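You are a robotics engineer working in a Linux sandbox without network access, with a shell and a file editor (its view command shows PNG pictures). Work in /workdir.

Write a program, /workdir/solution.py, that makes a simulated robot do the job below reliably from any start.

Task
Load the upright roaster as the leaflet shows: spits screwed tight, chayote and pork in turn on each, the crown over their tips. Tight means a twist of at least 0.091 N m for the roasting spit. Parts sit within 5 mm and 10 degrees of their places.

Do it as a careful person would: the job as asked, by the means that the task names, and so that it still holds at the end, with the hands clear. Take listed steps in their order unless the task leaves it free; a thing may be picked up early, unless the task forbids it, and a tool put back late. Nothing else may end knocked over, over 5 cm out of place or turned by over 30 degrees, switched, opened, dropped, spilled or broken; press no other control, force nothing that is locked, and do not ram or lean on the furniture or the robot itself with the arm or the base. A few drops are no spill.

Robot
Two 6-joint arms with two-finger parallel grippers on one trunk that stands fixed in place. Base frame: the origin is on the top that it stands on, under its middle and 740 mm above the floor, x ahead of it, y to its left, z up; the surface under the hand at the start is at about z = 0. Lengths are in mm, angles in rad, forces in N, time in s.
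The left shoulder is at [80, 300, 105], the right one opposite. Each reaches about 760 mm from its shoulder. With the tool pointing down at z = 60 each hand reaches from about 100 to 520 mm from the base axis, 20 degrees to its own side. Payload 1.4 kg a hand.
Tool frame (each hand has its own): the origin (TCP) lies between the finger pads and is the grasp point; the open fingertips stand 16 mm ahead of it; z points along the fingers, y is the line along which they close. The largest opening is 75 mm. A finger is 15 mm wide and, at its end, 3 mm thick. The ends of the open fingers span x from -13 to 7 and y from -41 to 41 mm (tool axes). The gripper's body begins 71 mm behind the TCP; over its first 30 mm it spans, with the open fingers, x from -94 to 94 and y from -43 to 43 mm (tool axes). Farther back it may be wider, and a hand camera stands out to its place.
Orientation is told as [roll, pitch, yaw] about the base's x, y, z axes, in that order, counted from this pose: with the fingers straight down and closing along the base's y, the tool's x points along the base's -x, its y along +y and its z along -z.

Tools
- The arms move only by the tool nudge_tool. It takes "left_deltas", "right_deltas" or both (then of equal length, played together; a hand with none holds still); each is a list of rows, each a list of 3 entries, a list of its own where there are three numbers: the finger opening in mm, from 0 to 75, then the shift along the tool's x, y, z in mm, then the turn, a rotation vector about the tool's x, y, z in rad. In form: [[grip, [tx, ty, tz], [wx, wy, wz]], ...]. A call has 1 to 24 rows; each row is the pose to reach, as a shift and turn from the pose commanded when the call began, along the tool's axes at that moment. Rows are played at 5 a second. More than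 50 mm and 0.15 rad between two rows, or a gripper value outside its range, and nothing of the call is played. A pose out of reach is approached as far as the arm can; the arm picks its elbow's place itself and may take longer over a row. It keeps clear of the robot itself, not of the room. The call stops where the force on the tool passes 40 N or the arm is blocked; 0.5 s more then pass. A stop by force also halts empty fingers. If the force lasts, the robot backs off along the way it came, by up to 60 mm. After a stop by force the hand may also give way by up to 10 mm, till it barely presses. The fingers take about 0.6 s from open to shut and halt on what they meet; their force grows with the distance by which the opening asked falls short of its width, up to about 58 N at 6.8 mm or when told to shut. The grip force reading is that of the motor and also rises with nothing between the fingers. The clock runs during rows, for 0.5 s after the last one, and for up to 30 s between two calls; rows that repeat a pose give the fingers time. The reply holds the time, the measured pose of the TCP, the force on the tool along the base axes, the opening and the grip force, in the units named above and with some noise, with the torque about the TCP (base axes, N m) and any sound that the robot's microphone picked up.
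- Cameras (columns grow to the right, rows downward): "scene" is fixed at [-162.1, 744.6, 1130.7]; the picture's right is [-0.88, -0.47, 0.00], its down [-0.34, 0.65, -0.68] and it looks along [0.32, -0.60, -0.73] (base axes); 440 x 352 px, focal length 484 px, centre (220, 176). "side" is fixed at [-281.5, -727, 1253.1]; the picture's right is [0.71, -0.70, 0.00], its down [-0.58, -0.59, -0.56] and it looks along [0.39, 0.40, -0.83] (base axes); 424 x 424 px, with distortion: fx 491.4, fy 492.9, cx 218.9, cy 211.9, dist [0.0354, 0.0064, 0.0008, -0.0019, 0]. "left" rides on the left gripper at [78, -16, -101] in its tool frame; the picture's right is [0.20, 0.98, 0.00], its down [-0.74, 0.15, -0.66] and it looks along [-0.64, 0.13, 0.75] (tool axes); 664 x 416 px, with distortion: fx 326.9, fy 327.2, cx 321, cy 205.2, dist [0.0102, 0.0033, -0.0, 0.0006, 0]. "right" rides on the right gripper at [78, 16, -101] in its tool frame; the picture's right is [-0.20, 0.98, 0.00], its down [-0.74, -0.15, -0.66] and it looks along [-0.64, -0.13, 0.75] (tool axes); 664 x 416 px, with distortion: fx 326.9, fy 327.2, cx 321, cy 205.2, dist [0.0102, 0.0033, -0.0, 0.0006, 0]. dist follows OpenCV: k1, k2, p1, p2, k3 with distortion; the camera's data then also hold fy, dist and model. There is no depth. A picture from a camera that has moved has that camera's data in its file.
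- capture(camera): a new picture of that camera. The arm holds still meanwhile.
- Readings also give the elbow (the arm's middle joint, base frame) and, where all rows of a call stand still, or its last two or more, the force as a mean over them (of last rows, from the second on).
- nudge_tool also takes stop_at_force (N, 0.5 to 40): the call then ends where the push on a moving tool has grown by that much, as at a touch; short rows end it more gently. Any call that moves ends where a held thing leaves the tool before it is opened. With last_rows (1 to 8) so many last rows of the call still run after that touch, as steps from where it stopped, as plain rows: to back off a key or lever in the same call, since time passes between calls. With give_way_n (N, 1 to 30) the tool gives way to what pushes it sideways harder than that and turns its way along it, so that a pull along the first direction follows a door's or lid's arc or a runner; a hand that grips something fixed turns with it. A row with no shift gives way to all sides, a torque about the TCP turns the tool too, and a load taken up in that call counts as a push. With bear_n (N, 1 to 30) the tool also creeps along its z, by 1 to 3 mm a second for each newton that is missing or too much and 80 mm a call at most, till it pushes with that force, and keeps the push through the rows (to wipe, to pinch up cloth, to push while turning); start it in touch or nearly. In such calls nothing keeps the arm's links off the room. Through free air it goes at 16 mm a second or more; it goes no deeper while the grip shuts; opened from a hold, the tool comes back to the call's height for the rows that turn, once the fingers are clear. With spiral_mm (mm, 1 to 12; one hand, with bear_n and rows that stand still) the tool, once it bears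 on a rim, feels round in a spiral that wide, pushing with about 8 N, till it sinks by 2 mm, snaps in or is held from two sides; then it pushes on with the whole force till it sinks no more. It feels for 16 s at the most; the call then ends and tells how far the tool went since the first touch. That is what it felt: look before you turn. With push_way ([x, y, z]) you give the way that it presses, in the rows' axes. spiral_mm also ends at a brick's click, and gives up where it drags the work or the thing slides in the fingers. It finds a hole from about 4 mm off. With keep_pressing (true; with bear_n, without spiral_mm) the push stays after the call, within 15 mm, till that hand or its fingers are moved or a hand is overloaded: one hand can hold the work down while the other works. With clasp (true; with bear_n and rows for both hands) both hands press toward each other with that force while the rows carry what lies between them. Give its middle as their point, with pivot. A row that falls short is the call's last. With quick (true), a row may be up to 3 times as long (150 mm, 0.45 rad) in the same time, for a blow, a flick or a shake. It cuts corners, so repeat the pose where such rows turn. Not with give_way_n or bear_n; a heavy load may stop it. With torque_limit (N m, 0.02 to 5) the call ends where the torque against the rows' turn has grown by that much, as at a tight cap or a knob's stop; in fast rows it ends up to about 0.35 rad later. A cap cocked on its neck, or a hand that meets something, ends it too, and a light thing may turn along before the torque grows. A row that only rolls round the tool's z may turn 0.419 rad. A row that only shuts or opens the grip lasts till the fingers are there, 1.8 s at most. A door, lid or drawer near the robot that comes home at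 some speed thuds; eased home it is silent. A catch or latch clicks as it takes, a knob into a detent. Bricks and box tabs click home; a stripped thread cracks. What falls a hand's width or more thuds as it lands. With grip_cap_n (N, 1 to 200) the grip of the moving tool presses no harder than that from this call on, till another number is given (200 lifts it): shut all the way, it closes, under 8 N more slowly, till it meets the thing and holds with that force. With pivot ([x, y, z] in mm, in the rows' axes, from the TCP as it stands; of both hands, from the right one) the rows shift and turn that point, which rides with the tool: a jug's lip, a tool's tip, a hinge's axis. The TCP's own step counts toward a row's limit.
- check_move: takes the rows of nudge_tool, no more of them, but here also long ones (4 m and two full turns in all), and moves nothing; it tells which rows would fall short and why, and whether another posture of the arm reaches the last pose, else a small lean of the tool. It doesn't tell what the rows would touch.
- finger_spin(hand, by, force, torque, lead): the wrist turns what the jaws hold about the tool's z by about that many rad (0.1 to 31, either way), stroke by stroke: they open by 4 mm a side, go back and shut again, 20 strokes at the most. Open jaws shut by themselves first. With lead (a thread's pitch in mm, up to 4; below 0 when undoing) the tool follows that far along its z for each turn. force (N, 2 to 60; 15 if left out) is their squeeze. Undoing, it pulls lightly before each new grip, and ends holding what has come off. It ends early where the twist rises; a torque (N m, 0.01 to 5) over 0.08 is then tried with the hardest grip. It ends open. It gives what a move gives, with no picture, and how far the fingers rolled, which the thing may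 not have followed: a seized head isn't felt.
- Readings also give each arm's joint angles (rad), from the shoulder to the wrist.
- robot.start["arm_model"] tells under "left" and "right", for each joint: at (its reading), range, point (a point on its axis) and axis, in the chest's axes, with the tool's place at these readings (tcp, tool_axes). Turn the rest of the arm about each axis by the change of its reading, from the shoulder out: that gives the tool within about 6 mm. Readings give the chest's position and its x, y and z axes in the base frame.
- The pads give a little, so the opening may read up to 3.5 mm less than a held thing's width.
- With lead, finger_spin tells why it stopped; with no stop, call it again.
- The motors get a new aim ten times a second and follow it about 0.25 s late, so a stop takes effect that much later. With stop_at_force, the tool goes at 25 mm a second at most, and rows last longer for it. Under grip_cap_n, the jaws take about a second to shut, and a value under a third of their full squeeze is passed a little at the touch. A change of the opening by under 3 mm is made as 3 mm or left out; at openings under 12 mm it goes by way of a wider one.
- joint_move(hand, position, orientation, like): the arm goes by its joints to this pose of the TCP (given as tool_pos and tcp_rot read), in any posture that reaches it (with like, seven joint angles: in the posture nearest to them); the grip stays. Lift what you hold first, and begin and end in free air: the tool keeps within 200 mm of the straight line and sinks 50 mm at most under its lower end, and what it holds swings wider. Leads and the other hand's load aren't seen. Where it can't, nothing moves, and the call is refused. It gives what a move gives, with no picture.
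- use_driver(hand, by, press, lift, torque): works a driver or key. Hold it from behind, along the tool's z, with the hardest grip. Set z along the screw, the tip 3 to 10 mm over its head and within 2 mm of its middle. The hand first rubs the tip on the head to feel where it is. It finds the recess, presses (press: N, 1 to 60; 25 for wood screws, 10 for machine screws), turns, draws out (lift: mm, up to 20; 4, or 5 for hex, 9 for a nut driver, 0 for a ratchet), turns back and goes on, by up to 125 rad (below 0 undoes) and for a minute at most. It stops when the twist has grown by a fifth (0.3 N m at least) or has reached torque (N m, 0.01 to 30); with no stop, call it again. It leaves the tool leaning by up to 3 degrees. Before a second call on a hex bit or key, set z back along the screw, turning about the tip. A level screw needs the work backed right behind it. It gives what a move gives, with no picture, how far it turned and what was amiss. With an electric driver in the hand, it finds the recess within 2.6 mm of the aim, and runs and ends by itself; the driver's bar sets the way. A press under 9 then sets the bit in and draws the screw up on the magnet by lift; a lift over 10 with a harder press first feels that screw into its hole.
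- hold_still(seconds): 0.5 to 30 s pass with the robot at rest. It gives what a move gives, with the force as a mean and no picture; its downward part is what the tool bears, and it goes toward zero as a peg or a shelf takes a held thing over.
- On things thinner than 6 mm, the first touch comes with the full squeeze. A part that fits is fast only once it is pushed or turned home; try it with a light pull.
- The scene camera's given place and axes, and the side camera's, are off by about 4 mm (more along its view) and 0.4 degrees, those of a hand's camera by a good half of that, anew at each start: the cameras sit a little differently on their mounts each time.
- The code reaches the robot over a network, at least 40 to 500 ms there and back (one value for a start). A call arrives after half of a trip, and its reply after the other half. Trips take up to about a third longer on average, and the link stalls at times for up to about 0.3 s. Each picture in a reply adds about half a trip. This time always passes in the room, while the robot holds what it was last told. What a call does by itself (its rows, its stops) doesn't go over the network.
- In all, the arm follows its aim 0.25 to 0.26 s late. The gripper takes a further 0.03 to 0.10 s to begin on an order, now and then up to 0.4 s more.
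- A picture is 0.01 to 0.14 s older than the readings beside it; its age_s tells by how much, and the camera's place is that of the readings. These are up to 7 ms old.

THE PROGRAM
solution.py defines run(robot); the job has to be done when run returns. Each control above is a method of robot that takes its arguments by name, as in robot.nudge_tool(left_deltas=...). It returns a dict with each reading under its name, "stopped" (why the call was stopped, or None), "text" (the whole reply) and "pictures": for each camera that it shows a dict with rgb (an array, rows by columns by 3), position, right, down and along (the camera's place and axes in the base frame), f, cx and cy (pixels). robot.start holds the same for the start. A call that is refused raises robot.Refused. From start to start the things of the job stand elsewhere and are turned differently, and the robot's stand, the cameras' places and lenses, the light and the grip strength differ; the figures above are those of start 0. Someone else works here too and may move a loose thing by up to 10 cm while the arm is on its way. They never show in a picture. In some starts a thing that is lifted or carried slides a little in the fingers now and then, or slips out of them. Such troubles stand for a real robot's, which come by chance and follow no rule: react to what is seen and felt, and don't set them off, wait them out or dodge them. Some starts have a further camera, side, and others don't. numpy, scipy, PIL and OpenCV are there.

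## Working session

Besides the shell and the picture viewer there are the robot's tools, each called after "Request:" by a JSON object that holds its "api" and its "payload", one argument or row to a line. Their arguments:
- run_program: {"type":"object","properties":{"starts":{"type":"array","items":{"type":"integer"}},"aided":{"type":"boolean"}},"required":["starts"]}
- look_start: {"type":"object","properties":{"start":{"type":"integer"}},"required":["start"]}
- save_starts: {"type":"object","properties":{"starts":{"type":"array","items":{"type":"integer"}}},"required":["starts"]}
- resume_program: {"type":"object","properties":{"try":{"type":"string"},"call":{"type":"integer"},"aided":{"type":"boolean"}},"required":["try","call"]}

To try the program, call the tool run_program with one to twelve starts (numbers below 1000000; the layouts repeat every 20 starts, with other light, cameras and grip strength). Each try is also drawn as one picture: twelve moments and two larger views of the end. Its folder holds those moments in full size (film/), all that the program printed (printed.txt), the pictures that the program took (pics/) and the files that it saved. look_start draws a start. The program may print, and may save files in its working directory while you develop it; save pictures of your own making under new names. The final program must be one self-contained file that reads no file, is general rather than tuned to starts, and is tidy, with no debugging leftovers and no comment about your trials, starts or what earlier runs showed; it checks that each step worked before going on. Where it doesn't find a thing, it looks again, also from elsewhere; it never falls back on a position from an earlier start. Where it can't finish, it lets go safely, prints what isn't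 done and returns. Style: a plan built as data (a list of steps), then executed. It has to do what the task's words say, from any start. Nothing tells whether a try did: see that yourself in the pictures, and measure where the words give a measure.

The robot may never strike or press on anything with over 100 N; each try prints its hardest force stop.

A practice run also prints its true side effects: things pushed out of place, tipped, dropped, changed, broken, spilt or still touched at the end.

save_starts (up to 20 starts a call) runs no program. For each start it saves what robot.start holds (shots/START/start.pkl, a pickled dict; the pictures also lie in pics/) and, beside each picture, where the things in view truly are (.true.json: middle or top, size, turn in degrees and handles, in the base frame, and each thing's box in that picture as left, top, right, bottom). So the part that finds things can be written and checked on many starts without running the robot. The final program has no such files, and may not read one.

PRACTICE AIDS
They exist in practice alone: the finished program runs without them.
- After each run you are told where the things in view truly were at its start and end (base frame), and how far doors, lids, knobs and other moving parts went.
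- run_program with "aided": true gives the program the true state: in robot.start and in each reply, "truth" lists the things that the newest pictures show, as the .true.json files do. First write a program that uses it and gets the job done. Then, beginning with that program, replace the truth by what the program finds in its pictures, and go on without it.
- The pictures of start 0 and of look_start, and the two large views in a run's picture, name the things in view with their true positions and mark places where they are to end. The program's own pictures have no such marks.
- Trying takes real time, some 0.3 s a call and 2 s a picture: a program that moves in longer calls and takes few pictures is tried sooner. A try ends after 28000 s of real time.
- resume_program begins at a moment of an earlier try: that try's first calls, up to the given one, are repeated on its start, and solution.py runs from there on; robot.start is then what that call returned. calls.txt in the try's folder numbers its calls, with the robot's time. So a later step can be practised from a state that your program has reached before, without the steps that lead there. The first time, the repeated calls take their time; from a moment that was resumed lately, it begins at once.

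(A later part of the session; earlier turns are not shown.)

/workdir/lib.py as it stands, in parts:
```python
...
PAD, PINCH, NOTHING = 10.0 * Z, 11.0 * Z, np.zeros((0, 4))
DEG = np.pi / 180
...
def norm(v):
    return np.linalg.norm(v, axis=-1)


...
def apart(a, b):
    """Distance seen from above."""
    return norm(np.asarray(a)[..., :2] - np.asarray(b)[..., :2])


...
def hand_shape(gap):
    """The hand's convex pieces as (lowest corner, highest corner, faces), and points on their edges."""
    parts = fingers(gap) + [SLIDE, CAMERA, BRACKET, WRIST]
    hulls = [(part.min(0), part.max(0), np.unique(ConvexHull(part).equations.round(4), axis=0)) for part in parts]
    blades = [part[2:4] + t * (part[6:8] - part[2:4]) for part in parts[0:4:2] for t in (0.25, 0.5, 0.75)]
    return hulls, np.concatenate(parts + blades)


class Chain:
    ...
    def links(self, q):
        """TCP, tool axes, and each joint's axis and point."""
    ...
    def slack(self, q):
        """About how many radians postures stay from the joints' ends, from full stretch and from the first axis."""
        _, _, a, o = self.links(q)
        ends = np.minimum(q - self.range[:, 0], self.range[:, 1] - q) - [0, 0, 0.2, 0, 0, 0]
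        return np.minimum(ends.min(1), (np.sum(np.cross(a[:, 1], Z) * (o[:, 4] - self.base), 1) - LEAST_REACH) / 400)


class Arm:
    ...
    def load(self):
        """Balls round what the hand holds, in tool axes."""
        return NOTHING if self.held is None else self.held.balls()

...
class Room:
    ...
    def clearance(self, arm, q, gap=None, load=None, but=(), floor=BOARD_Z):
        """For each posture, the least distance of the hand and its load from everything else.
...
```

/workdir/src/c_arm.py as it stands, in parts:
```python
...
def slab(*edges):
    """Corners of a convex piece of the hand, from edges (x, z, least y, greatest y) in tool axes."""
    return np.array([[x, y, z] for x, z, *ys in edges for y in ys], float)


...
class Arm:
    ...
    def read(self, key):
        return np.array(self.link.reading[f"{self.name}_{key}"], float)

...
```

```bash
cd /workdir && sed -n 381,700p src/g_job.py; cat harness.py
```

```text
        return itertools.islice(beds, 60)

    def shift_spit(self, spits):
        """Carry one of the lying spits, in a firm grip, to where it can be raised."""
        for arm, spit, pinch in self.pinch_offers(spits, np.abs(Spit.PINCHES[0] - 60) / 20)[::3]:
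            held = spit.seen_from(*spit.pinches(pinch))
            for bed in self.beds(spit, arm):
                if np.isfinite(self.pick_costs(arm, bed, held).min()) and self.best_pinch([bed]):
                    self.reach_rod(arm, spit, pinch)
                    self.grasp(arm, spit)
                    arm.lift(30)
                    return self.lay_down(arm, bed)
        raise Trouble("no hand gets at a spit")

    def pinch(self, arm):
        """Shut the fingers on a rod so lightly that it can swing between them; they stop a little differently each time."""
        opening = 2 * ROD_R + 0.2
        for attempt in range(30):
            with contextlib.suppress(Slipped):
                arm.work_fingers([opening] * 5 if opening >= 6 else [12, 12, opening + 3.2, opening + 3.2] + [opening] * 3)
                arm.work_fingers([opening] * 2)
            force = float(arm.read("finger_force"))
            if arm.gap < 5:
                break
            if 3.2 < force < 6 + attempt / 8:
                return
            opening += 0.08 if force > 4.5 else -0.08
            arm.grip(16)
        raise Trouble("the fingers get no light hold of the spit")

    def sight_hanging(self, arm, along):
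        """Measure how a pinched spit hangs; friction leaves it slanting, and it has crept down a little."""
        view = self.look(arm)
        p, axes = view.tool
        swings = rot(np.outer(np.arange(-50, 51, 2) * DEG, Y)) @ DOWN
        pos = PINCH - (along + 8) * swings[..., 2]
        best = np.argmax(scan(Spit(0 * Z), p + pos @ axes.T, axes @ swings, [view]))
        arm.held = Spit(pos[best], swings[best])
        with contextlib.suppress(Trouble):
            self.sight_held(arm, view, ((2, 0.5, 5), (1, 2, 0)))

    def stand_up(self, arm, spit, pinch):
        """Let a lying spit swing up in a light pinch, and stand it on its nut."""
        self.reach_rod(arm, spit, pinch)
        self.pinch(arm)
        way = self.raising(arm, spit, *arm.pose())
        if way is None:
            raise Trouble("the spit can't be raised from where it lies")
        self.room.things.remove(spit)
        arm.trace(*way)
        self.sight_hanging(arm, Spit.PINCHES[0, pinch])
        self.put_aside(arm)


# ---------------------------------------------------------------- loading the roaster
class Job(Handler):
    """The steps of the job."""

    def heights(self, goal):
        """How far above its place a part hovers, and from how far above it may be let go."""
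        if isinstance(goal, Spit):
            return STUD_H + 8, 0.0
        return FLOOR_Z + SPIT_L + 10 - goal.pos[2] - goal.BOTTOM, max(85 - goal.pos[2], 4)

    def fit_costs(self, arm, goal, held=None):
        """For each grip and turn, how awkward it is to put a part in its place."""
        return self.room.costs(arm, *goal.holds(held), self.heights(goal), goal.WIDTH + 12)

    def fetch(self, kind, k):
        """Get a part into a hand that can put it in its place; first of all one that has strayed into the dish."""
        roaster = self.room.roaster
        onward = {arm: self.fit_costs(arm, roaster.place(kind, k)).min(1, keepdims=True) for arm in self.arms}
        onward = dict(sorted([item for item in onward.items() if np.isfinite(item[1].min())], key=lambda item: item[1].min()))
        if not onward:
            raise Trouble(f"no hand reaches the {kind.name}'s place")
        for _ in range(8):
            for arm in self.arms:
                if arm.held is not None:
                    self.unload(arm)
            things = self.loose(kind)
            things = [thing for thing in things if apart(thing.middle, roaster.pos) < FOOT_R] or things
            upright = [thing for thing in things if thing.tilt < 45 * DEG]
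            try:
                if hold := self.best_hold(upright, onward):
                    self.take_hold(*hold)
                    hold[0].lift(25)
                    return hold[0]
                if upright:
                    self.bring_closer(upright, onward)
                elif pinch := self.best_pinch(things):
                    self.stand_up(*pinch)
                else:
                    self.shift_spit(things)
            except NoWay:
                self.worker.shunned.append(self.worker.q)
        raise Trouble(f"no {kind.name} could be brought within reach")

    def over_place(self, arm, k, turn, rise=0.0):
        """The tool pose that has the held part at a height above its place."""
        p, axes = (a[0, turn] for a in self.room.roaster.place(type(arm.held), k).holds(arm.held))
        return p + rise * Z, axes

    def line_up(self, arm, k, turn, hover, play=None):
        """Measure the held part and the roaster in one picture."""
        roaster = self.room.roaster
        tops = roaster.at(roaster.STUDS) + (STUD_H if isinstance(arm.held, Spit) else SPIT_L) * Z
        points = np.concatenate([circle(top - drop * Z, 4, n=4) for top in (tops if k == MIDDLE else [tops[k]]) for drop in (0, 10)])
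        view = self.peek(arm, *self.over_place(arm, k, turn, hover), points)
        self.site = roaster.pos
        held = self.sight_held(arm, view, play)
        self.sight(roaster, view.without(held.balls() + [0, 0, 0, 2]), ((3, 3, 0), (0, 0, 1.5)))

    def best_turn(self, arm, k):
        return cheapest(self.fit_costs(arm, self.room.roaster.place(type(arm.held), k), arm.held))[1]

    def set_spit(self, k):
        """Set a spit's nut on its stud. A touch on the stud's top first tells how far down the nut is held."""
        arm = self.fetch(Spit, k)
        turn, hover = self.best_turn(arm, k), STUD_H + 8
        for _ in range(4):
            self.line_up(arm, k, turn, hover, ((1.5, 0.5, 3), (1, 2, 0)))
            p, axes = self.over_place(arm, k, turn, STUD_H)
            aside = 8.5 * axes[:, 1] * np.sign((arm.pose()[0] - p) @ axes[:, 1])
            arm.settle(p + aside + 8 * Z, axes, arm.held.pos, 1.5)
            high = arm.lower(p + aside, axes, 8.0, 8.0)
            if high is not None:
                arm.held.pos = arm.held.at(-high * Z)
            arm.lift(8)
            self.line_up(arm, k, turn, hover - 2, ((1.5, 0.5, 0), (1, 2, 0)))
            arm.settle(*self.over_place(arm, k, turn, STUD_H + 4), arm.held.pos, 0.6)
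            p, axes = self.over_place(arm, k, turn)
            if (arm.lower(p, axes, 20.0, 1.0) or 0) > 6:
                arm.feel_in(5)
            if arm.pose()[0][2] - p[2] < 6:
                self.mount(arm, k)
                return
            arm.lift(10)
        raise Trouble("the nut doesn't go on its stud")

    def mount(self, arm, k):
        """Leave the held part on the roaster."""
        kind, arm.held = type(arm.held), None
        arm.grip(kind.WIDTH + 14)
        self.room.roaster.stacks[k].append(kind)
        self.counts[kind] -= 1
        self.withdraw(arm)

    def write_off(self, k):
        """Take the last part on a stud for not being there."""
        self.counts[self.room.roaster.stacks[k].pop()] += 1

    def rests_in_place(self, arm, goal):
        """Whether some picture shows a part in its place."""
        p, axes = arm.pose()
        for back, rise in ((0, 0), (25, 15), (-15, 35)):
            view = self.peek(arm, p + back * axes[:, 0] * [1, 1, 0] + rise * Z, axes, circle(goal.at(goal.TOP * Z), 15, n=8))
            found = fit(goal, [view], freedoms(*goal.PLAY_IN_PLACE))
            if found.share > goal.LEAST and norm(found.pos - goal.pos) < 9 and found.has_its_colour(view):
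                return True
        return False

    def withdraw(self, arm):
        """Draw the open fingers up over the tips."""
        arm.lift(FLOOR_Z + SPIT_L + TIP_Z + 10 - arm.pose()[0][2])

    def stroke_room(self, arm, part):
        """For each grip and turn, how many more turns the hand can pass through clockwise, and counter-clockwise."""
        free = np.isfinite(self.room.costs(arm, *part.holds(), (0,), part.OPENING))
        return [np.cumprod([np.roll(free, way * i, 1) for i in range(1, 19)], 0).sum(0) for way in (1, -1)]

    def wind(self, part, degrees, pace, **options):
        """Turn a spit on its stud clockwise by one of its parts, stroke by stroke. Tells whether a stop on torque ended it."""
        rooms = {arm: self.stroke_room(arm, part) for arm in self.arms}
        hold = self.best_hold([part], {arm: np.where(ahead >= 2, degrees / 20 / np.clip(ahead + behind, 1, 18), np.inf)
                                       for arm, (ahead, behind) in rooms.items()})
        if hold is None:
            raise Trouble(f"no hand has room to turn the {part.name}")
        arm, choice = hold[0], self.take_hold(*hold)
        held, arm.held = part.seen_from(*(a[choice] for a in part.holds())), None
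        now, low, high = 0, -10 * rooms[arm][0][choice], 10 * rooms[arm][1][choice]

        def sweep(first, last, step, **options):
            angles = np.linspace(first, last, 2 + int(abs(last - first) / step))[1:]
            turns = part.axes @ rot(np.outer(angles * DEG, Z)) @ held.axes.T
            return arm.trace(part.pos - turns @ held.pos, turns, **options)

        while True:
            stopped = sweep(now, max(low, now - max(degrees, 20)), pace, **options)
            degrees -= now - low
            arm.grip(part.OPENING - 4)
            if stopped or degrees <= 0:
                break
            now = min(high, low + degrees + 10)
            sweep(low, now, STROKE_PACE)
            if abs(arm.grip(0) - part.WIDTH) > 3.5:
                raise Trouble(f"the {part.name} is no longer between the fingers")
        self.withdraw(arm)
        return stopped

    def screw_tight(self, k):
        """Run a spit down its thread by the rod, which then slips in the fingers, and tighten it by the nut."""
        roaster = self.room.roaster
        if not roaster.stacks[k]:
            self.set_spit(k)
        try:
            for degrees in (1300, 720):
                self.wind(Spit(roaster.at(roaster.STUDS[k]) + Z, roaster.axes), degrees, STROKE_PACE)
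                if self.wind(Nut(roaster.at(roaster.STUDS[k]), roaster.axes), 80, 1.2, torque_limit=TWIST):
                    return
        except Missing:
            self.write_off(k)
            raise
        raise Trouble("the spit doesn't get tight")

    def slip_on(self, kind, k):
        """Thread a round on a spit, or the crown on all three."""
        arm = self.fetch(kind, k)
        goal, turn = self.room.roaster.place(kind, k), self.best_turn(arm, k)
        hover, _ = self.heights(goal)
        for nudge in (0, 0, 2.5, -2.5):
            self.line_up(arm, k, turn, hover)
            p, axes = self.over_place(arm, k, turn, hover - 24)
            p = p + nudge * unit(axes[:, 0] * [1, 1, 0])
            arm.settle(p + 20 * Z, axes, arm.held.pos)
            before = arm.held.pos
            if arm.lower(p, axes, 20.0, 0.0, 5.0) is None:
                self.sight_held(arm, self.look(arm))
                if norm(arm.held.pos - before) < 4:
                    break
            arm.lift(24)
        else:
            raise Trouble(f"the {kind.name} doesn't go over the tip")
        goal, rises = self.room.roaster.place(kind, k), np.arange(hover - 24, 1.5, -1.0)
        p, axes = self.over_place(arm, k, turn)
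        clear = self.room.clearance(arm, arm.posture(p + np.outer(rises, Z), axes, arm.q), kind.WIDTH + 12, NOTHING, floor=None) > 4
        arm.line(p + rises[max(np.cumprod(clear).sum() - 1, 0)] * Z, axes, step=5.0, stop_at_force=6)
        self.mount(arm, k)
        if not self.rests_in_place(arm, goal):
            self.write_off(k)
            raise Trouble(f"the {kind.name} isn't in its place")

    def clear_hands(self):
        for arm in self.arms:
            self.park(arm)

    def recover(self):
        """After a failed step: put down what is held, and look afresh at where the hand was at work."""
        arm, site, self.site = self.worker, self.site, None
        if site is None:
            return
        arm.shunned.append(arm.q)
        if arm.loaded:
            self.unload(arm)
        else:
            site = site if arm.held is None else arm.pose()[0]
            arm.held = None
            arm.grip(min(max(arm.gap + 10, arm.opening), OPEN))
            arm.lift(40)
        self.site = None
        if apart(site, self.room.roaster.pos) < FOOT_R:
            self.follow_roaster()
        self.look_round(at_height(site, 0))

    def move_on(self):
        """Forget the troubles of a step that is done."""
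        self.site = None
        for arm in self.arms:
            arm.shunned.clear()


PLAN = [
    ("find the roaster and its parts", Job.take_bearings, ()),
    *[step for k in range(3) for step in ((f"set spit {k + 1} on its stud", Job.set_spit, (k,)),
                                          (f"screw spit {k + 1} tight", Job.screw_tight, (k,)))],
    *[(f"put a {kind.name} on spit {k + 1} (layer {layer + 1})", Job.slip_on, (kind, k))
      for layer, kind in enumerate((Chayote, Pork, Chayote, Pork)) for k in range(3)],
    ("put the crown over the tips", Job.slip_on, (Crown, MIDDLE)),
    ("take the hands clear", Job.clear_hands, ()),
]
TRIES = 6


def carry_out(job, title, step, arguments):
    """Do one step of the plan, with fresh tries after a trouble. Tells whether it worked."""
    for _ in range(TRIES):
        try:
            step(job, *arguments)
            job.move_on()
            return True
        except Trouble as trouble:
            print(f"{title}: {trouble}")
        with contextlib.suppress(Trouble):
            job.recover()
    return False


def run(robot):
    job = Job(robot)
    for i, step in enumerate(PLAN):
        if not carry_out(job, *step):
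            with contextlib.suppress(Trouble):
                job.clear_hands()
            print("Not done:", "; ".join(title for title, _, _ in PLAN[i:]))
            return
    print("The roaster is loaded.")
"""dev harness: logging, checkpoints, fit pictures"""
import sys,pickle,time,traceback,os,glob,functools,json,warnings
warnings.filterwarnings('ignore',category=DeprecationWarning)
import lib
from lib import *
from ds import drawn,crop
np.set_printoptions(precision=1,suppress=True,linewidth=200)
S=dict(n=0,t=0.0,depth=0,truth=[],k=0,log=None)
def log(*a): print('%6.1f'%S['t'],' '*S['depth']+' '.join(str(x) for x in a),file=S['log'],flush=True)
def cfg():
    try: return json.load(open('/workdir/cfg.json'))
    except Exception: return {}
class Proxy:
    def __init__(s,r): s.r=r; s.start=r.start; s.Refused=r.Refused
    def __getattr__(s,n):
        def f(**k):
            try: o=getattr(s.r,n)(**k)
            except s.Refused as e: log('#REFUSED',n,e); raise
            S['n']+=1; S['t']=o.get('time',S['t'])
            if o.get('truth'): S['truth']=o['truth']
            h=k.get('hand') or ('left' if 'left_deltas' in k else 'right' if 'right_deltas' in k else None)
            if h and h+'_tool_pos' in o:
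                rows=k.get(h+'_deltas'); opt={a:b for a,b in k.items() if 'deltas' not in a and a not in('position','orientation','like','hand')}
                extra={a:b for a,b in o.items() if not any(w in a for w in ('mean force','allow a turn','stopped','text','pictures','truth','time','_tool_pos','tcp_rot','wrist_force','ft_torque','finger_','joint angles','elbow','chest'))}
                log('#%d'%S['n'],n[:5],h[0],len(rows) if rows else '',opt or '','p',np.array(o[h+'_tool_pos']),'F',np.array(o[h+'_wrist_force']),'Tz %.2f'%o[h+'_ft_torque'][2],'gap',o[h+'_finger_gap'],o[h+'_finger_force'],(o['stopped'] or '')[:150],extra or '')
            return o
        return f
def tname(t): return getattr(t,'name',type(t).__name__)
def desc(t):
    if isinstance(t,Thing): return '%s@%s tilt%.0f yaw%.0f'%(tname(t)[:5],t.pos,t.tilt/DEG,bearing(t.axes[:,0 if t.tilt<.8 else 2])/DEG)
    if isinstance(t,Arm): return t.name
    if isinstance(t,type): return t.__name__
    if isinstance(t,(list,tuple)): return '['+','.join(desc(x) for x in t[:3])+']'
    if isinstance(t,dict): return '{'+','.join(desc(x) for x in t)+'}'
    if isinstance(t,np.ndarray): return str(t) if t.size<=3 else 'arr'
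    if isinstance(t,View): return 'view%d'%getattr(t,'n',0)
    if isinstance(t,float): return '%.2f'%t
    return str(t)[:40]
def traced(cls,name):
    f=getattr(cls,name)
    @functools.wraps(f)
    def g(self,*a,**k):
        log('>',name,*[desc(x) for x in a]); S['depth']+=1; c=time.process_time()
        try: r=f(self,*a,**k)
        except Trouble as e: S['depth']-=1; log('<',name,'TROUBLE',e); raise
        S['depth']-=1; c=time.process_time()-c
        if r is not None or c>3: log('<',name,desc(r),'cpu%.1f'%c)
        return r
    setattr(cls,name,g)
def near_truth(t):
    key=tname(t).split()[0].replace('roaster','foot'); c=t.at(56*Z) if isinstance(t,Spit) else t.at(15*Z) if isinstance(t,Crown) else t.at(11*Z) if isinstance(t,Roaster) else t.pos
    L=[x for x in S['truth'] if key in x['name']]
    if not L: return ''
    x=min(L,key=lambda x:norm(np.array(x['centre'])-c)); d=c-x['centre']
    return 'vs truth %s tilt%d yaw%d'%(d,x['tilt'],x['yaw']) if norm(d)<60 else ''
def slim(v):
    d={k:x for k,x in vars(v).items() if k in('pos','axes','focal','centre','dist','gain','tool','q','gap','n')}
    d['free']=cv2.imencode('.png',v.free)[1]; d['png']=cv2.imencode('.png',v.raw)[1]; return d
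def fat(d):
    v=View.__new__(View); vars(v).update(d); v.free=cv2.imdecode(d['free'],0); v.raw=cv2.imdecode(d['png'],1); return v
def install():
    for cls in (Scout,Handler,Job):
        for name,f in list(vars(cls).items()):
            if callable(f) and not name.startswith('_') and name not in cfg().get('quiet',[])+['by_distance','look','use','park','pick_costs','fit_costs','heights','over_place','look_over','pinch_offers','beds','spots','raising','look_from','hold_costs','move_on'][:] : traced(cls,name)
    for name in ('lower','settle'): traced(Arm,name)
    play0=Arm.play
    def play2(self,postures,**k):
        q0=self.q; r=play0(self,postures,**k)
        e=self.nominal.pose(self.q)[0]-self.nominal.pose(self.aim)[0]
        if norm(e)>5: log('  OFF',self.name,e,'dq',(self.q-self.aim)/DEG,'q',self.q/DEG,'slack %.2f'%self.chain.slack(self.aim[None])[0])
        if cfg().get('lag'):
            with np.printoptions(precision=2): log('  lag',(self.q-postures[-1])/DEG,'moved',(self.q-q0)/DEG,'sag',self.sag/DEG)
        return r
    Arm.play=play2
    look=Arm.look
    def look2(self):
        v=look(self); v.n=S['n']; return v
    Arm.look=look2
    fit0=lib.fit
    def fit2(thing,views,ways,*a,**k):
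        r=fit0(thing,views,ways,*a,**k)
        if len(views)==1 and sys._getframe(1).f_code.co_name!='refit':
            S['k']+=1; v=views[0]; os.makedirs('fits',exist_ok=True); nm='fits/%03d_%03d_%s'%(v.n,S['k'],tname(thing)[:5])
            log('fit',nm,desc(r),'moved',r.pos-thing.pos,'turn',rotvec(r.axes@thing.axes.T)/DEG,'share %.2f'%r.share,near_truth(r))
            pickle.dump((thing,slim(v),ways,a,k,r,S['truth']),open(nm+'.pkl','wb'))
        return r
    lib.fit=fit2
    cal0=lib.calibrate
    def cal2(arm,sightings,foot,first):
        r=cal0(arm,sightings,foot,first); log('calibrated',arm.name,len(sightings),'misfit %.2f'%r[1],desc(r[0]),near_truth(r[0]),'offsets',(arm.nominal.at-arm.chain.at)/DEG); return r
    lib.calibrate=cal2
    st0=lib.take_stock
    def st2(views,*a):
        r=st0(views,*a)
        for t in r: log('stock',desc(t),'share %.2f'%t.share,near_truth(t))
        if cfg().get('stock'): pickle.dump(([slim(v) for v in views],a,r,S['truth']),open('stock_%04d.pkl'%S['n'],'wb'))
        return r
    lib.take_stock=st2
def checkpoint(job,i):
    rb,job.link.robot=job.link.robot,None
    for a in job.arms: a.lens.shed()
    pickle.dump((i,job,S['truth']),open('ck_%04d.pkl'%S['n'],'wb')); job.link.robot=rb
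def run(robot):
    S['log']=open('log.txt','a'); install(); rb=Proxy(robot); C=cfg()
    try:
        if robot.start['time']<0.01: job,first=Job(rb),0; S['truth']=robot.start.get('truth',[])
        else:
            d,n=C['resume']; first,job,S['truth']=pickle.load(open(f'/workdir/runs/{d}/ck_{n:04d}.pkl','rb')); S['n']=n
            job.link.robot=rb; job.link.reading.update({k:v for k,v in robot.start.items() if k!='pictures'})
        if C.get('tries'): lib.TRIES=C['tries']
        if C.get('script'):
            import importlib; return importlib.import_module(C['script']).main(job,log,S)
        for i,(title,step,args) in list(enumerate(PLAN))[first:C.get('last',99)+1]:
            log('=== step',i,title,'call',S['n']); checkpoint(job,i)
            if not carry_out(job,title,getattr(Job,step.__name__),args):
                print('FAILED at',i,title); break
        else: checkpoint(job,i+1)
        import resource; print('end t=%.0f cpu=%.0f mem=%d'%(S['t'],time.process_time(),resource.getrusage(0).ru_maxrss/1000))
    except Exception:
        traceback.print_exc(file=S['log']); S['log'].flush(); print(traceback.format_exc()[-600:])
```

Request:
{"api": "run_program", "payload": {
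  "starts": [0]
}}

```text
start 0: the program ran to its end; ended at 69 s after 414 calls; force stops 0; side effects: none; picture: runs/047_start0/film.png
truly, at the start (base frame, mm): roaster foot middle [337.0, -151.0, 11.0], turned -86.0 degrees; chayote round middle [229.0, 289.0, 16.0], turned 97.0 degrees; pork round middle [230.0, -384.0, 19.0], turned -176.0 degrees; chayote round middle [292.0, 259.0, 19.0], turned -178.0 degrees; pork round middle [348.0, -377.0, 19.0], turned -114.0 degrees; chayote round middle [185.0, 215.0, 15.0], turned 36.0 degrees; pork round middle [296.0, -528.0, 19.0], turned 178.0 degrees; chayote round middle [289.0, 1.0, 19.0], turned -79.0 degrees; pork round middle [324.0, -440.0, 19.0], turned -90.0 degrees; chayote round middle [214.0, -7.0, 16.0], turned -135.0 degrees; pork round middle [174.0, -543.0, 9.0], turned 22.0 degrees; chayote round middle [150.0, 80.0, 9.0], turned 163.0 degrees; pork round middle [355.0, -530.0, 19.0], turned 178.0 degrees; roaster crown middle [474.0, -480.0, 25.0], turned -126.0 degrees; roasting spit middle [357.0, 283.0, 14.0], turned -21.0 degrees; roasting spit middle [495.0, 244.0, 19.0], turned 88.0 degrees
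truly, at the end (base frame, mm): roaster foot middle [337.0, -151.0, 11.0], turned -86.0 degrees; chayote round middle [229.0, 289.0, 16.0], turned 97.0 degrees; pork round middle [230.0, -384.0, 19.0], turned -176.0 degrees; chayote round middle [292.0, 259.0, 19.0], turned -178.0 degrees; pork round middle [348.0, -377.0, 19.0], turned -114.0 degrees; chayote round middle [185.0, 215.0, 15.0], turned 36.0 degrees; pork round middle [296.0, -528.0, 19.0], turned 178.0 degrees; chayote round middle [289.0, 1.0, 19.0], turned -79.0 degrees; pork round middle [324.0, -440.0, 19.0], turned -90.0 degrees; chayote round middle [214.0, -7.0, 16.0], turned -135.0 degrees; pork round middle [174.0, -543.0, 9.0], turned 22.0 degrees; chayote round middle [150.0, 80.0, 9.0], turned 163.0 degrees; pork round middle [355.0, -530.0, 19.0], turned 178.0 degrees; roaster crown middle [474.0, -480.0, 25.0], turned -126.0 degrees; roasting spit middle [357.0, 283.0, 14.0], turned -21.0 degrees; roasting spit middle [495.0, 244.0, 19.0], turned 88.0 degrees
```

```bash
cd /workdir && echo '{"stock":1}' > cfg.json && cat > t54.py <<'E'
from lib import *
import pickle,re,collections
ch,out=pickle.load(open('runs/047_start0/self.pkl','rb'))
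print(collections.Counter(re.sub(r'[-\d.]+','#',o[4])[:230] for o in out).most_common(8))
for r in (85,100,115):
    print('r',r,' yaw -180..165')
    for pitch in range(-30,41,10):
        s=''
        for o in out:
            if o[0]==r and o[1]==pitch:
                t=o[4]
                if t=='ik': s+=' '
                elif 'body' in t or 'robot' in t: s+='x'
                elif 'short' in t and 'ould fall short' in t or 'Row' in t: s+='s'
                else: s+='.'
        print('%4d'%pitch,s)
print(ch.range/DEG, ch.base)
E
python3 t54.py
```

```text
[("left hand would fall short: row #, # (row #: the arm would meet the robot's body; short by # mm and # rad; no clear posture reaches the last pose from here; it does with the tool turned by [#, #, #] rad about the base axes)", 173), ("left hand would fall short: row #, # (row #: the arm would meet the robot's body; short by # mm and # rad; no clear posture reaches the last pose from here)", 164), ('ik', 162), ('every row is in reach', 33), ("left hand would fall short: row # (row #: the arm would meet the robot's body; short by # mm and # rad; no clear posture reaches the last pose from here; it does with the tool turned by [#, #, #] rad about the base axes)", 18), ("left hand would fall short: row #, #, # (row #: the arm would meet the robot's body; short by # mm and # rad; no clear posture reaches the last pose from here)", 9), ('left hand would fall short: row # (row #: joint # at its end (# is at the shoulder); short by # mm and # rad; another posture of the arm reaches the last pose)', 7), ("left hand would fall short: row #, # (row #: the arm would meet the robot's body; short by # mm and # rad; another posture of the arm reaches the last pose)", 4)]
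r 85  yaw -180..165
 -30  xxxxxxxxxxxxx...xxxxxxx
 -20  xxxxxxxxxxxxx..xxxxxxxx
 -10  xxxxxxxxxxxxxxxxxxxxxxx
   0    xxxxxxxxxxxxxxxxxxx  
  10     xxxxxxxxxxxxxxxxx   
  20      xxxxxxxxxxxxxxx    
  30        xxxxxxxxxxx      
  40          xxx xxx        
r 100  yaw -180..165
 -30  xxxxxxxxxssss...xxxxxxx
 -20  xxxxxxxxxxxx....xxxxxxx
 -10   xxxxxxxxxxxx..xxxxxxx 
   0    xxxxxxxxxxxxxxxxxxx  
  10     xxxxxxxxxxxxxxxxx   
  20      xxxxxxxxxxxxxxx    
  30        xxxxxxxxxxx      
  40         xxxx xxxx       
r 115  yaw -180..165
 -30  xxxxxx...sssss...xxxxxx
 -20  xxxxxx..xxxx.....xxxxxx
 -10   xxxxxx.xxxxx...xxxxxx 
   0    xxxxxxxxxxx..xxxxxx  
  10     xxxxxxxxxxxxxxxxx   
  20      xxxxxxxxxxxxxxx    
  30       xxxxxxxxxxxxx     
  40         xxxxxxxxx       
[[-148.0001551   173.00002258]
 [ -88.0000148   118.00008495]
 [   2.00019566  175.00021824]
 [ -88.0000148    88.0000148 ]
 [   2.00019566  178.00022526]
 [-118.00008495  118.00008495]] [ 59.9 300.   64.1]
```

```bash
cd /workdir && cat > t55.py <<'E'
from lib import *
import pickle,re,collections,glob
ch,out=pickle.load(open('runs/047_start0/self.pkl','rb'))
i,job,tr=pickle.load(open(sorted(glob.glob('runs/046_start61/ck_*'))[1],'rb'))
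arm=job.arms[0]; room=job.room; arm.chain=ch; room.things=[]
for r in (85,100,115):
  for o in out:
    if o[0]==r and o[1]<0 and o[4]!='ik' and (o[4].startswith('every') or (0<=o[2]<=75 and o[1]>=-30)):
        q=o[3]; w=ch.links(q)[3][4]
        print(r,o[1],o[2],'ok' if o[4].startswith('every') else 'NO','clear %.1f'%room.clearance(arm,q,54,NOTHING,(),None)[0],'slack %.2f'%ch.slack(q[None])[0],'wr %.0f'%apart(w,ch.base),np.round(q/DEG).astype(int), (re.findall(r'row [\d, ]+\(row \d: .{22}.*?short by [\d.]+',o[4]) or [''])[0][-22:])
E
python3 t55.py | awk 'NR<=75'
```

```text
85 -30 0 NO clear -18.6 slack 0.24 wr 245 [  0   8 136  66  90   0] t's body; short by 5.0
85 -30 15 NO clear -21.1 slack 0.23 wr 244 [ -9   7 137  66  87   5] t's body; short by 8.0
85 -30 30 ok clear -28.2 slack 0.22 wr 239 [-18   6 138  65  84  10] 
85 -30 45 ok clear -31.0 slack 0.20 wr 230 [-27   4 140  64  81  16] 
85 -30 60 ok clear -18.8 slack 0.17 wr 219 [-36   2 143  63  78  21] 
85 -30 75 NO clear -10.8 slack 0.14 wr 205 [-46  -2 146  63  76  26] 's body; short by 17.0
85 -20 0 NO clear -36.8 slack 0.18 wr 224 [  0  -4 141  63  90   0] 's body; short by 21.0
85 -20 15 NO clear -39.1 slack 0.18 wr 222 [ -8  -4 142  63  88   6] t's body; short by 5.0
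85 -20 30 ok clear -45.3 slack 0.17 wr 218 [-16  -6 143  62  85  13] 
85 -20 45 ok clear -29.0 slack 0.15 wr 210 [-25  -8 144  62  83  19] 
85 -20 60 NO clear -16.2 slack 0.12 wr 199 [-33 -11 147  62  81  26] 's body; short by 11.0
85 -20 75 NO clear -15.0 slack 0.09 wr 186 [-41 -14 149  62  79  32] 's body; short by 26.0
85 -10 0 NO clear -45.3 slack 0.12 wr 198 [  0 -16 146  60  90   0] 's body; short by 41.0
85 -10 15 NO clear -46.9 slack 0.12 wr 196 [ -7 -17 147  60  89   8] 's body; short by 19.0
85 -10 30 NO clear -43.7 slack 0.11 wr 192 [-14 -18 147  60  87  16] t's body; short by 6.0
85 -10 45 NO clear -30.9 slack 0.09 wr 186 [-21 -20 149  61  86  24] t's body; short by 4.0
85 -10 60 NO clear -16.0 slack 0.07 wr 177 [-28 -23 150  61  85  32] 's body; short by 20.0
85 -10 75 NO clear -20.0 slack 0.04 wr 165 [-34 -27 152  62  84  40] 's body; short by 36.0
100 -30 0 NO clear -5.8 slack 0.28 wr 260 [  0  11 133  67  90   0] oulder); short by 32.0
100 -30 15 NO clear -8.7 slack 0.27 wr 259 [ -8  10 133  66  87   6] oulder); short by 24.0
100 -30 30 ok clear -17.1 slack 0.26 wr 253 [-17   9 135  66  83  11] 
100 -30 45 ok clear -21.6 slack 0.23 wr 244 [-25   7 137  65  80  17] 
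100 -30 60 ok clear -7.4 slack 0.20 wr 231 [-34   4 140  63  77  23] 
100 -30 75 NO clear -2.8 slack 0.16 wr 216 [-43   0 144  62  74  29] t's body; short by 5.0
100 -20 0 NO clear -25.0 slack 0.22 wr 239 [  0  -1 138  62  90   0] t's body; short by 7.0
100 -20 15 ok clear -27.8 slack 0.22 wr 237 [ -8  -1 139  62  87   7] 
100 -20 30 ok clear -35.8 slack 0.21 wr 232 [-15  -2 140  62  85  14] 
100 -20 45 ok clear -19.7 slack 0.18 wr 224 [-23  -4 142  61  83  21] 
100 -20 60 ok clear -4.7 slack 0.16 wr 212 [-30  -8 144  61  80  28] 
100 -20 75 NO clear -1.6 slack 0.12 wr 198 [-38 -12 147  60  78  35] 's body; short by 14.0
100 -10 0 NO clear -37.4 slack 0.16 wr 213 [  0 -13 144  59  90   0] 's body; short by 27.0
100 -10 15 NO clear -39.2 slack 0.15 wr 211 [ -6 -13 144  59  89   8] t's body; short by 4.0
100 -10 30 ok clear -37.1 slack 0.14 wr 207 [-13 -14 145  59  87  17] 
100 -10 45 ok clear -21.0 slack 0.12 wr 200 [-19 -16 146  59  86  26] 
100 -10 60 NO clear -6.5 slack 0.10 wr 190 [-25 -19 148  59  84  35] t's body; short by 8.0
100 -10 75 NO clear -5.8 slack 0.07 wr 178 [-31 -23 150  60  83  44] 's body; short by 23.0
115 -30 -75 ok clear -5.1 slack 0.19 wr 227 [ 40   2 142  61 107 -32] 
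115 -30 -60 ok clear -5.1 slack 0.24 wr 244 [ 32   6 137  63 104 -25] 
115 -30 -45 ok clear -10.4 slack 0.27 wr 258 [ 24  10 134  65 101 -19] 
115 -30 0 NO clear -5.1 slack 0.31 wr 275 [  0  14 129  67  90   0] oulder); short by 40.0
115 -30 15 NO clear -5.1 slack 0.31 wr 273 [ -8  13 130  67  86   6] oulder); short by 38.0
115 -30 30 NO clear -6.0 slack 0.29 wr 267 [-16  12 131  66  83  12] oulder); short by 26.0
115 -30 45 ok clear -10.4 slack 0.27 wr 258 [-24  10 134  65  79  19] 
115 -30 60 ok clear -5.1 slack 0.24 wr 244 [-32   6 137  63  76  25] 
115 -30 75 ok clear -5.1 slack 0.19 wr 227 [-40   2 142  61  73  32] 
115 -20 -75 ok clear -1.2 slack 0.15 wr 210 [ 35  -9 145  59 103 -38] 
115 -20 -60 ok clear -1.2 slack 0.19 wr 225 [ 28  -5 142  60 100 -30] 
115 -20 0 NO clear -13.1 slack 0.26 wr 254 [  0   3 135  62  90   0] 's body; short by 14.0
115 -20 15 ok clear -16.3 slack 0.25 wr 252 [ -7   2 135  62  87   7] 
115 -20 30 ok clear -25.3 slack 0.24 wr 247 [-14   1 137  62  85  15] 
115 -20 45 ok clear -10.4 slack 0.22 wr 238 [-21  -1 139  61  82  23] 
115 -20 60 ok clear -1.2 slack 0.19 wr 225 [-28  -5 142  60  80  30] 
115 -20 75 ok clear -1.2 slack 0.15 wr 210 [-35  -9 145  59  77  38] 
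115 -10 -60 ok clear -0.5 slack 0.14 wr 204 [ 23 -16 146  58  96 -37] 
115 -10 0 NO clear -27.9 slack 0.19 wr 228 [  0  -9 141  58  90   0] 's body; short by 12.0
115 -10 15 NO clear -31.3 slack 0.19 wr 226 [ -6  -9 141  58  88   9] t's body; short by 6.0
115 -10 30 ok clear -30.3 slack 0.18 wr 222 [-12 -11 142  58  87  18] 
115 -10 45 ok clear -10.7 slack 0.16 wr 214 [-17 -13 144  58  85  27] 
115 -10 60 ok clear -0.5 slack 0.13 wr 204 [-23 -16 146  58  84  37] 
115 -10 75 NO clear -0.5 slack 0.10 wr 191 [-28 -20 148  58  83  46] t's body; short by 8.0
```

```bash
cd /workdir && cat t51.py | head -40; python3 - <<'E'
import pickle
from lib import *
ch,out=pickle.load(open('/workdir/runs/045_start0/self.pkl','rb'))
print(len(out),out[0]); print(np.round(ch.points,1), np.round(ch.axes,2), ch.at/DEG)
E
```

```text
import pickle,re,collections
from lib import *
np.set_printoptions(precision=1,suppress=True,linewidth=200)
ch,out=pickle.load(open('runs/045_start0/self.pkl','rb'))
D=[(q,c,'body' in t) for q,c,t in out if 'every' in t or ('row 2' in t and 'row 1' not in t and 'body' in t)]
q=np.array([d[0] for d in D]); c=np.array([d[1] for d in D]); bad=np.array([d[2] for d in D])
for lo in range(-25,40,5): m=(c>=lo)&(c<lo+5); print(lo,m.sum(),bad[m].sum(),end=' | ')
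print()
p,axes,ja,jo=ch.links(q)
hulls,points=hand_shape(75)
def dist(pts,hs):
    local=(pts-p[:,None])@axes
    out=[]
    for low,high,faces in hs:
        box=norm(np.maximum(0,np.maximum(low-local,local-high)))
        ins=(local@faces[:,:3].T+faces[:,3]).max(-1)
        out.append(np.where(ins>0,np.maximum(ins,box),ins))
    return np.min(out,0)
base=ch.base*[1,1,0]
P=np.concatenate([np.broadcast_to(base+np.outer([20,60,100],Z),(len(q),3,3)),jo[:,1,None]+(jo[:,2]-jo[:,1])[:,None]*np.linspace(0,1,8)[:,None]],1)
d=dist(P,hulls)
print('least distance among free:',d[~bad].min(0)); print('2nd..',np.sort(d[~bad],0)[3])
R=d[~bad].min(0)
m=(d-R).min(1)
print('blocked though outside:',np.sort(m[bad])[::-1][:40])
for nm,h in zip(['f1','f2','f3','f4','slide','cam','brack','wrist'],hulls):
    print(nm,dist(P,[h])[~bad].min(0))
for i in np.nonzero(bad&(m>4))[0][:12]: print(q[i]/DEG,m[i],np.argmin(d[i]-R),[round(float((dist(P,[h])[i]-R).min())) for h in hulls])
500 (array([ 1.04043319, -0.50483747,  2.48273736,  1.26068648,  2.03668559,
       -0.92346456]), np.float64(21.498533043665958), 'every row is in reach')
[[ 59.9 300.   64.1]
 [ 79.9 299.9 105. ]
 [190.1 299.4 344.9]
 [441.7 298.4 362.8]
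 [481.8 298.2 289.1]
 [442.7 298.1 253.5]] [[ 0.    0.   -1.  ]
 [ 0.    1.    0.  ]
 [ 0.    1.    0.  ]
 [ 0.    1.    0.  ]
 [ 1.   -0.    0.01]
 [-0.01  0.01  1.  ]] [ 0.24006932 24.66984378 75.04028243 79.77978931 89.56991916  0.75974204]
```

View /workdir/start0/pics/000_side.png

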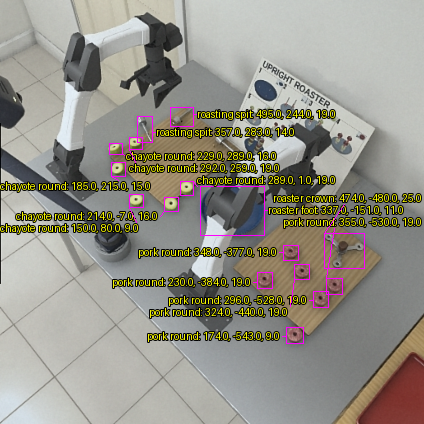

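```bash
cd /workdir && cat > t56.py <<'E'
import pickle,re
from lib import *
from scipy.optimize import minimize
np.set_printoptions(precision=1,suppress=True,linewidth=200)
ch,out=pickle.load(open('runs/045_start0/self.pkl','rb'))
D=[(q,'body' in t) for q,c,t in out if 'every' in t or ('no clear' in t and 'body' in t)]
ch,out=pickle.load(open('runs/047_start0/self.pkl','rb'))
D+=[(o[3],'body' in o[4]) for o in out if 'every' in o[4] or ('no clear' in o[4] and 'body' in o[4])]
q=np.array([d[0] for d in D]); bad=np.array([d[1] for d in D]); print(len(q),bad.sum())
p,axes,ja,jo=ch.links(q)
def seg(c,a,b):
    t=np.clip(np.sum((c-a)*(b-a),-1)/np.sum((b-a)**2,-1),0,1); return norm(c-a-t[...,None]*(b-a))
hulls,points=hand_shape(54)
base=ch.base*[1,1,0]
P=np.concatenate([np.broadcast_to(base+np.outer([20,50,80],Z),(len(q),3,3)),jo[:,1,None]+(jo[:,2]-jo[:,1])[:,None]*np.linspace(0,1,12)[:,None]],1)
local=(P-p[:,None])@axes
def dist(hs):
    out=[]
    for low,high,faces in hs:
        box=norm(np.maximum(0,np.maximum(low-local,local-high)))
        ins=(local@faces[:,:3].T+faces[:,3]).max(-1)
        out.append(np.where(ins>0,np.maximum(ins,box),ins))
    return np.min(out,0)
dh=[dist(hulls[:4]),dist(hulls[4:5]),dist(hulls[7:8])]
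def model(x):
    c=x[:3]; R=np.r_[[x[3]]*3,x[4],[x[5]]*10,x[6]]
    cam=norm(local-c)-x[7]; br=norm(local-x[8:11])-x[11]
    return (np.min([cam,br,dh[0]+x[12],dh[1]+x[13],dh[2]+x[14]],0)-R).min(1)
x0=np.array([88,-18,-103, 45,45,35,40, 25, 45,-9,-108,12, 0,0,0.])
def loss(x):
    m=model(x)*np.where(bad,-1,1); return np.log1p(np.log1p(np.exp(-m/1.5))).sum()+0.002*((x-x0)**2).sum()
r=minimize(loss,x0,method='Powell'); x=r.x; m=model(x); print(x,r.fun,((m<0)!=bad).sum())
print('blocked outside',np.sort(m[bad])[::-1][:15]); print('free inside',np.sort(m[~bad])[:15])
for i in np.nonzero(bad&(m>3))[0][:12]: print(q[i]/DEG,m[i],p[i]-base)
E
python3 t56.py
```

```text
806 558
[  75.8  -20.  -109.9   39.9   50.9   43.9   40.    19.9   45.6   -7.5 -105.1   14.2   -3.6    5.1    0.3] 52.224864283715625 37
blocked outside [17.9 17.6  7.9  4.9  2.2  2.2  1.9  1.8  1.7  1.4  1.2  1.1  0.6  0.6  0.3]
free inside [-13.4 -11.8 -10.6  -7.7  -7.4  -6.9  -6.3  -5.6  -4.8  -3.5  -3.   -1.7  -1.5  -1.4  -1.1]
[-81.2   4.7 135.6  72.3  79.2  55. ] 17.852436000514935 [81.1 87.6 37.3]
[ 45.5 -18.4 139.1  65.6  82.7 -35.9] 4.885435833104744 [ 84.3 -79.5  45.1]
[ 60.5 -27.9 152.8  24.2 112.7   3.9] 17.596382462247284 [ 157.7 -153.8   28.8]
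[ 73.5 -15.3 147.8  63.  124.1 -40.4] 7.896325024781817 [136.8 -50.4  58.9]
```

```bash
cd /workdir && cat > t57.py <<'E'
exec(open('t56.py').read().split('def model')[0])
def hull(part): return (part.min(0),part.max(0),np.unique(ConvexHull(part).equations.round(4),axis=0))
def model(x):
    T=rot(-11.6*DEG*Z); w=x[5]
    cam=slab((76+x[6],-100,-w,w),(92+x[6],-85,-w,w),(107+x[6],-102,-w,w),(90+x[6],-120,-w,w))@T.T
    br=slab((-15,-104,-14,14),(-15,-118,-14,14),(80,-100,-14,14),(80,-112,-14,14))@T.T
    R=np.r_[x[0],x[1],x[2],x[3],[x[4]]*11]
    return (np.min([dist([hull(cam),hull(br)]),dh[0]+x[7],dh[1]+x[8],dh[2]],0)-R).min(1)
x0=np.array([40,40,40,40,33,21,0,0,0.])
def loss(x):
    m=model(x)*np.where(bad,-1,1); return np.log1p(np.log1p(np.exp(-m/1.5))).sum()+0.002*((x-x0)**2).sum()+0.3*(x[5]-21)**2*0.1
r=minimize(loss,x0,method='Powell',options=dict(maxfev=900)); x=r.x; m=model(x); print(x,r.fun,((m<0)!=bad).sum())
print('blocked outside',np.sort(m[bad])[::-1][:15]); print('free inside',np.sort(m[~bad])[:15])
E
time python3 t57.py
```

```text
806 558
[ 40.   50.4  40.   43.5  32.3  14.1  -4.8 -11.4  -3.2] 65.46181730848582 45
blocked outside [18.6 17.5  7.6  7.5  6.8  6.7  4.9  4.5  3.9  3.2  2.7  1.5  1.5  1.4  1.3]
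free inside [-13.8 -11.   -8.   -7.8  -7.3  -6.6  -6.   -5.9  -5.8  -5.1  -4.7  -3.4  -3.3  -2.1  -1.8]
real	0m2.385s
user	0m2.534s
sys	0m0.052s
```

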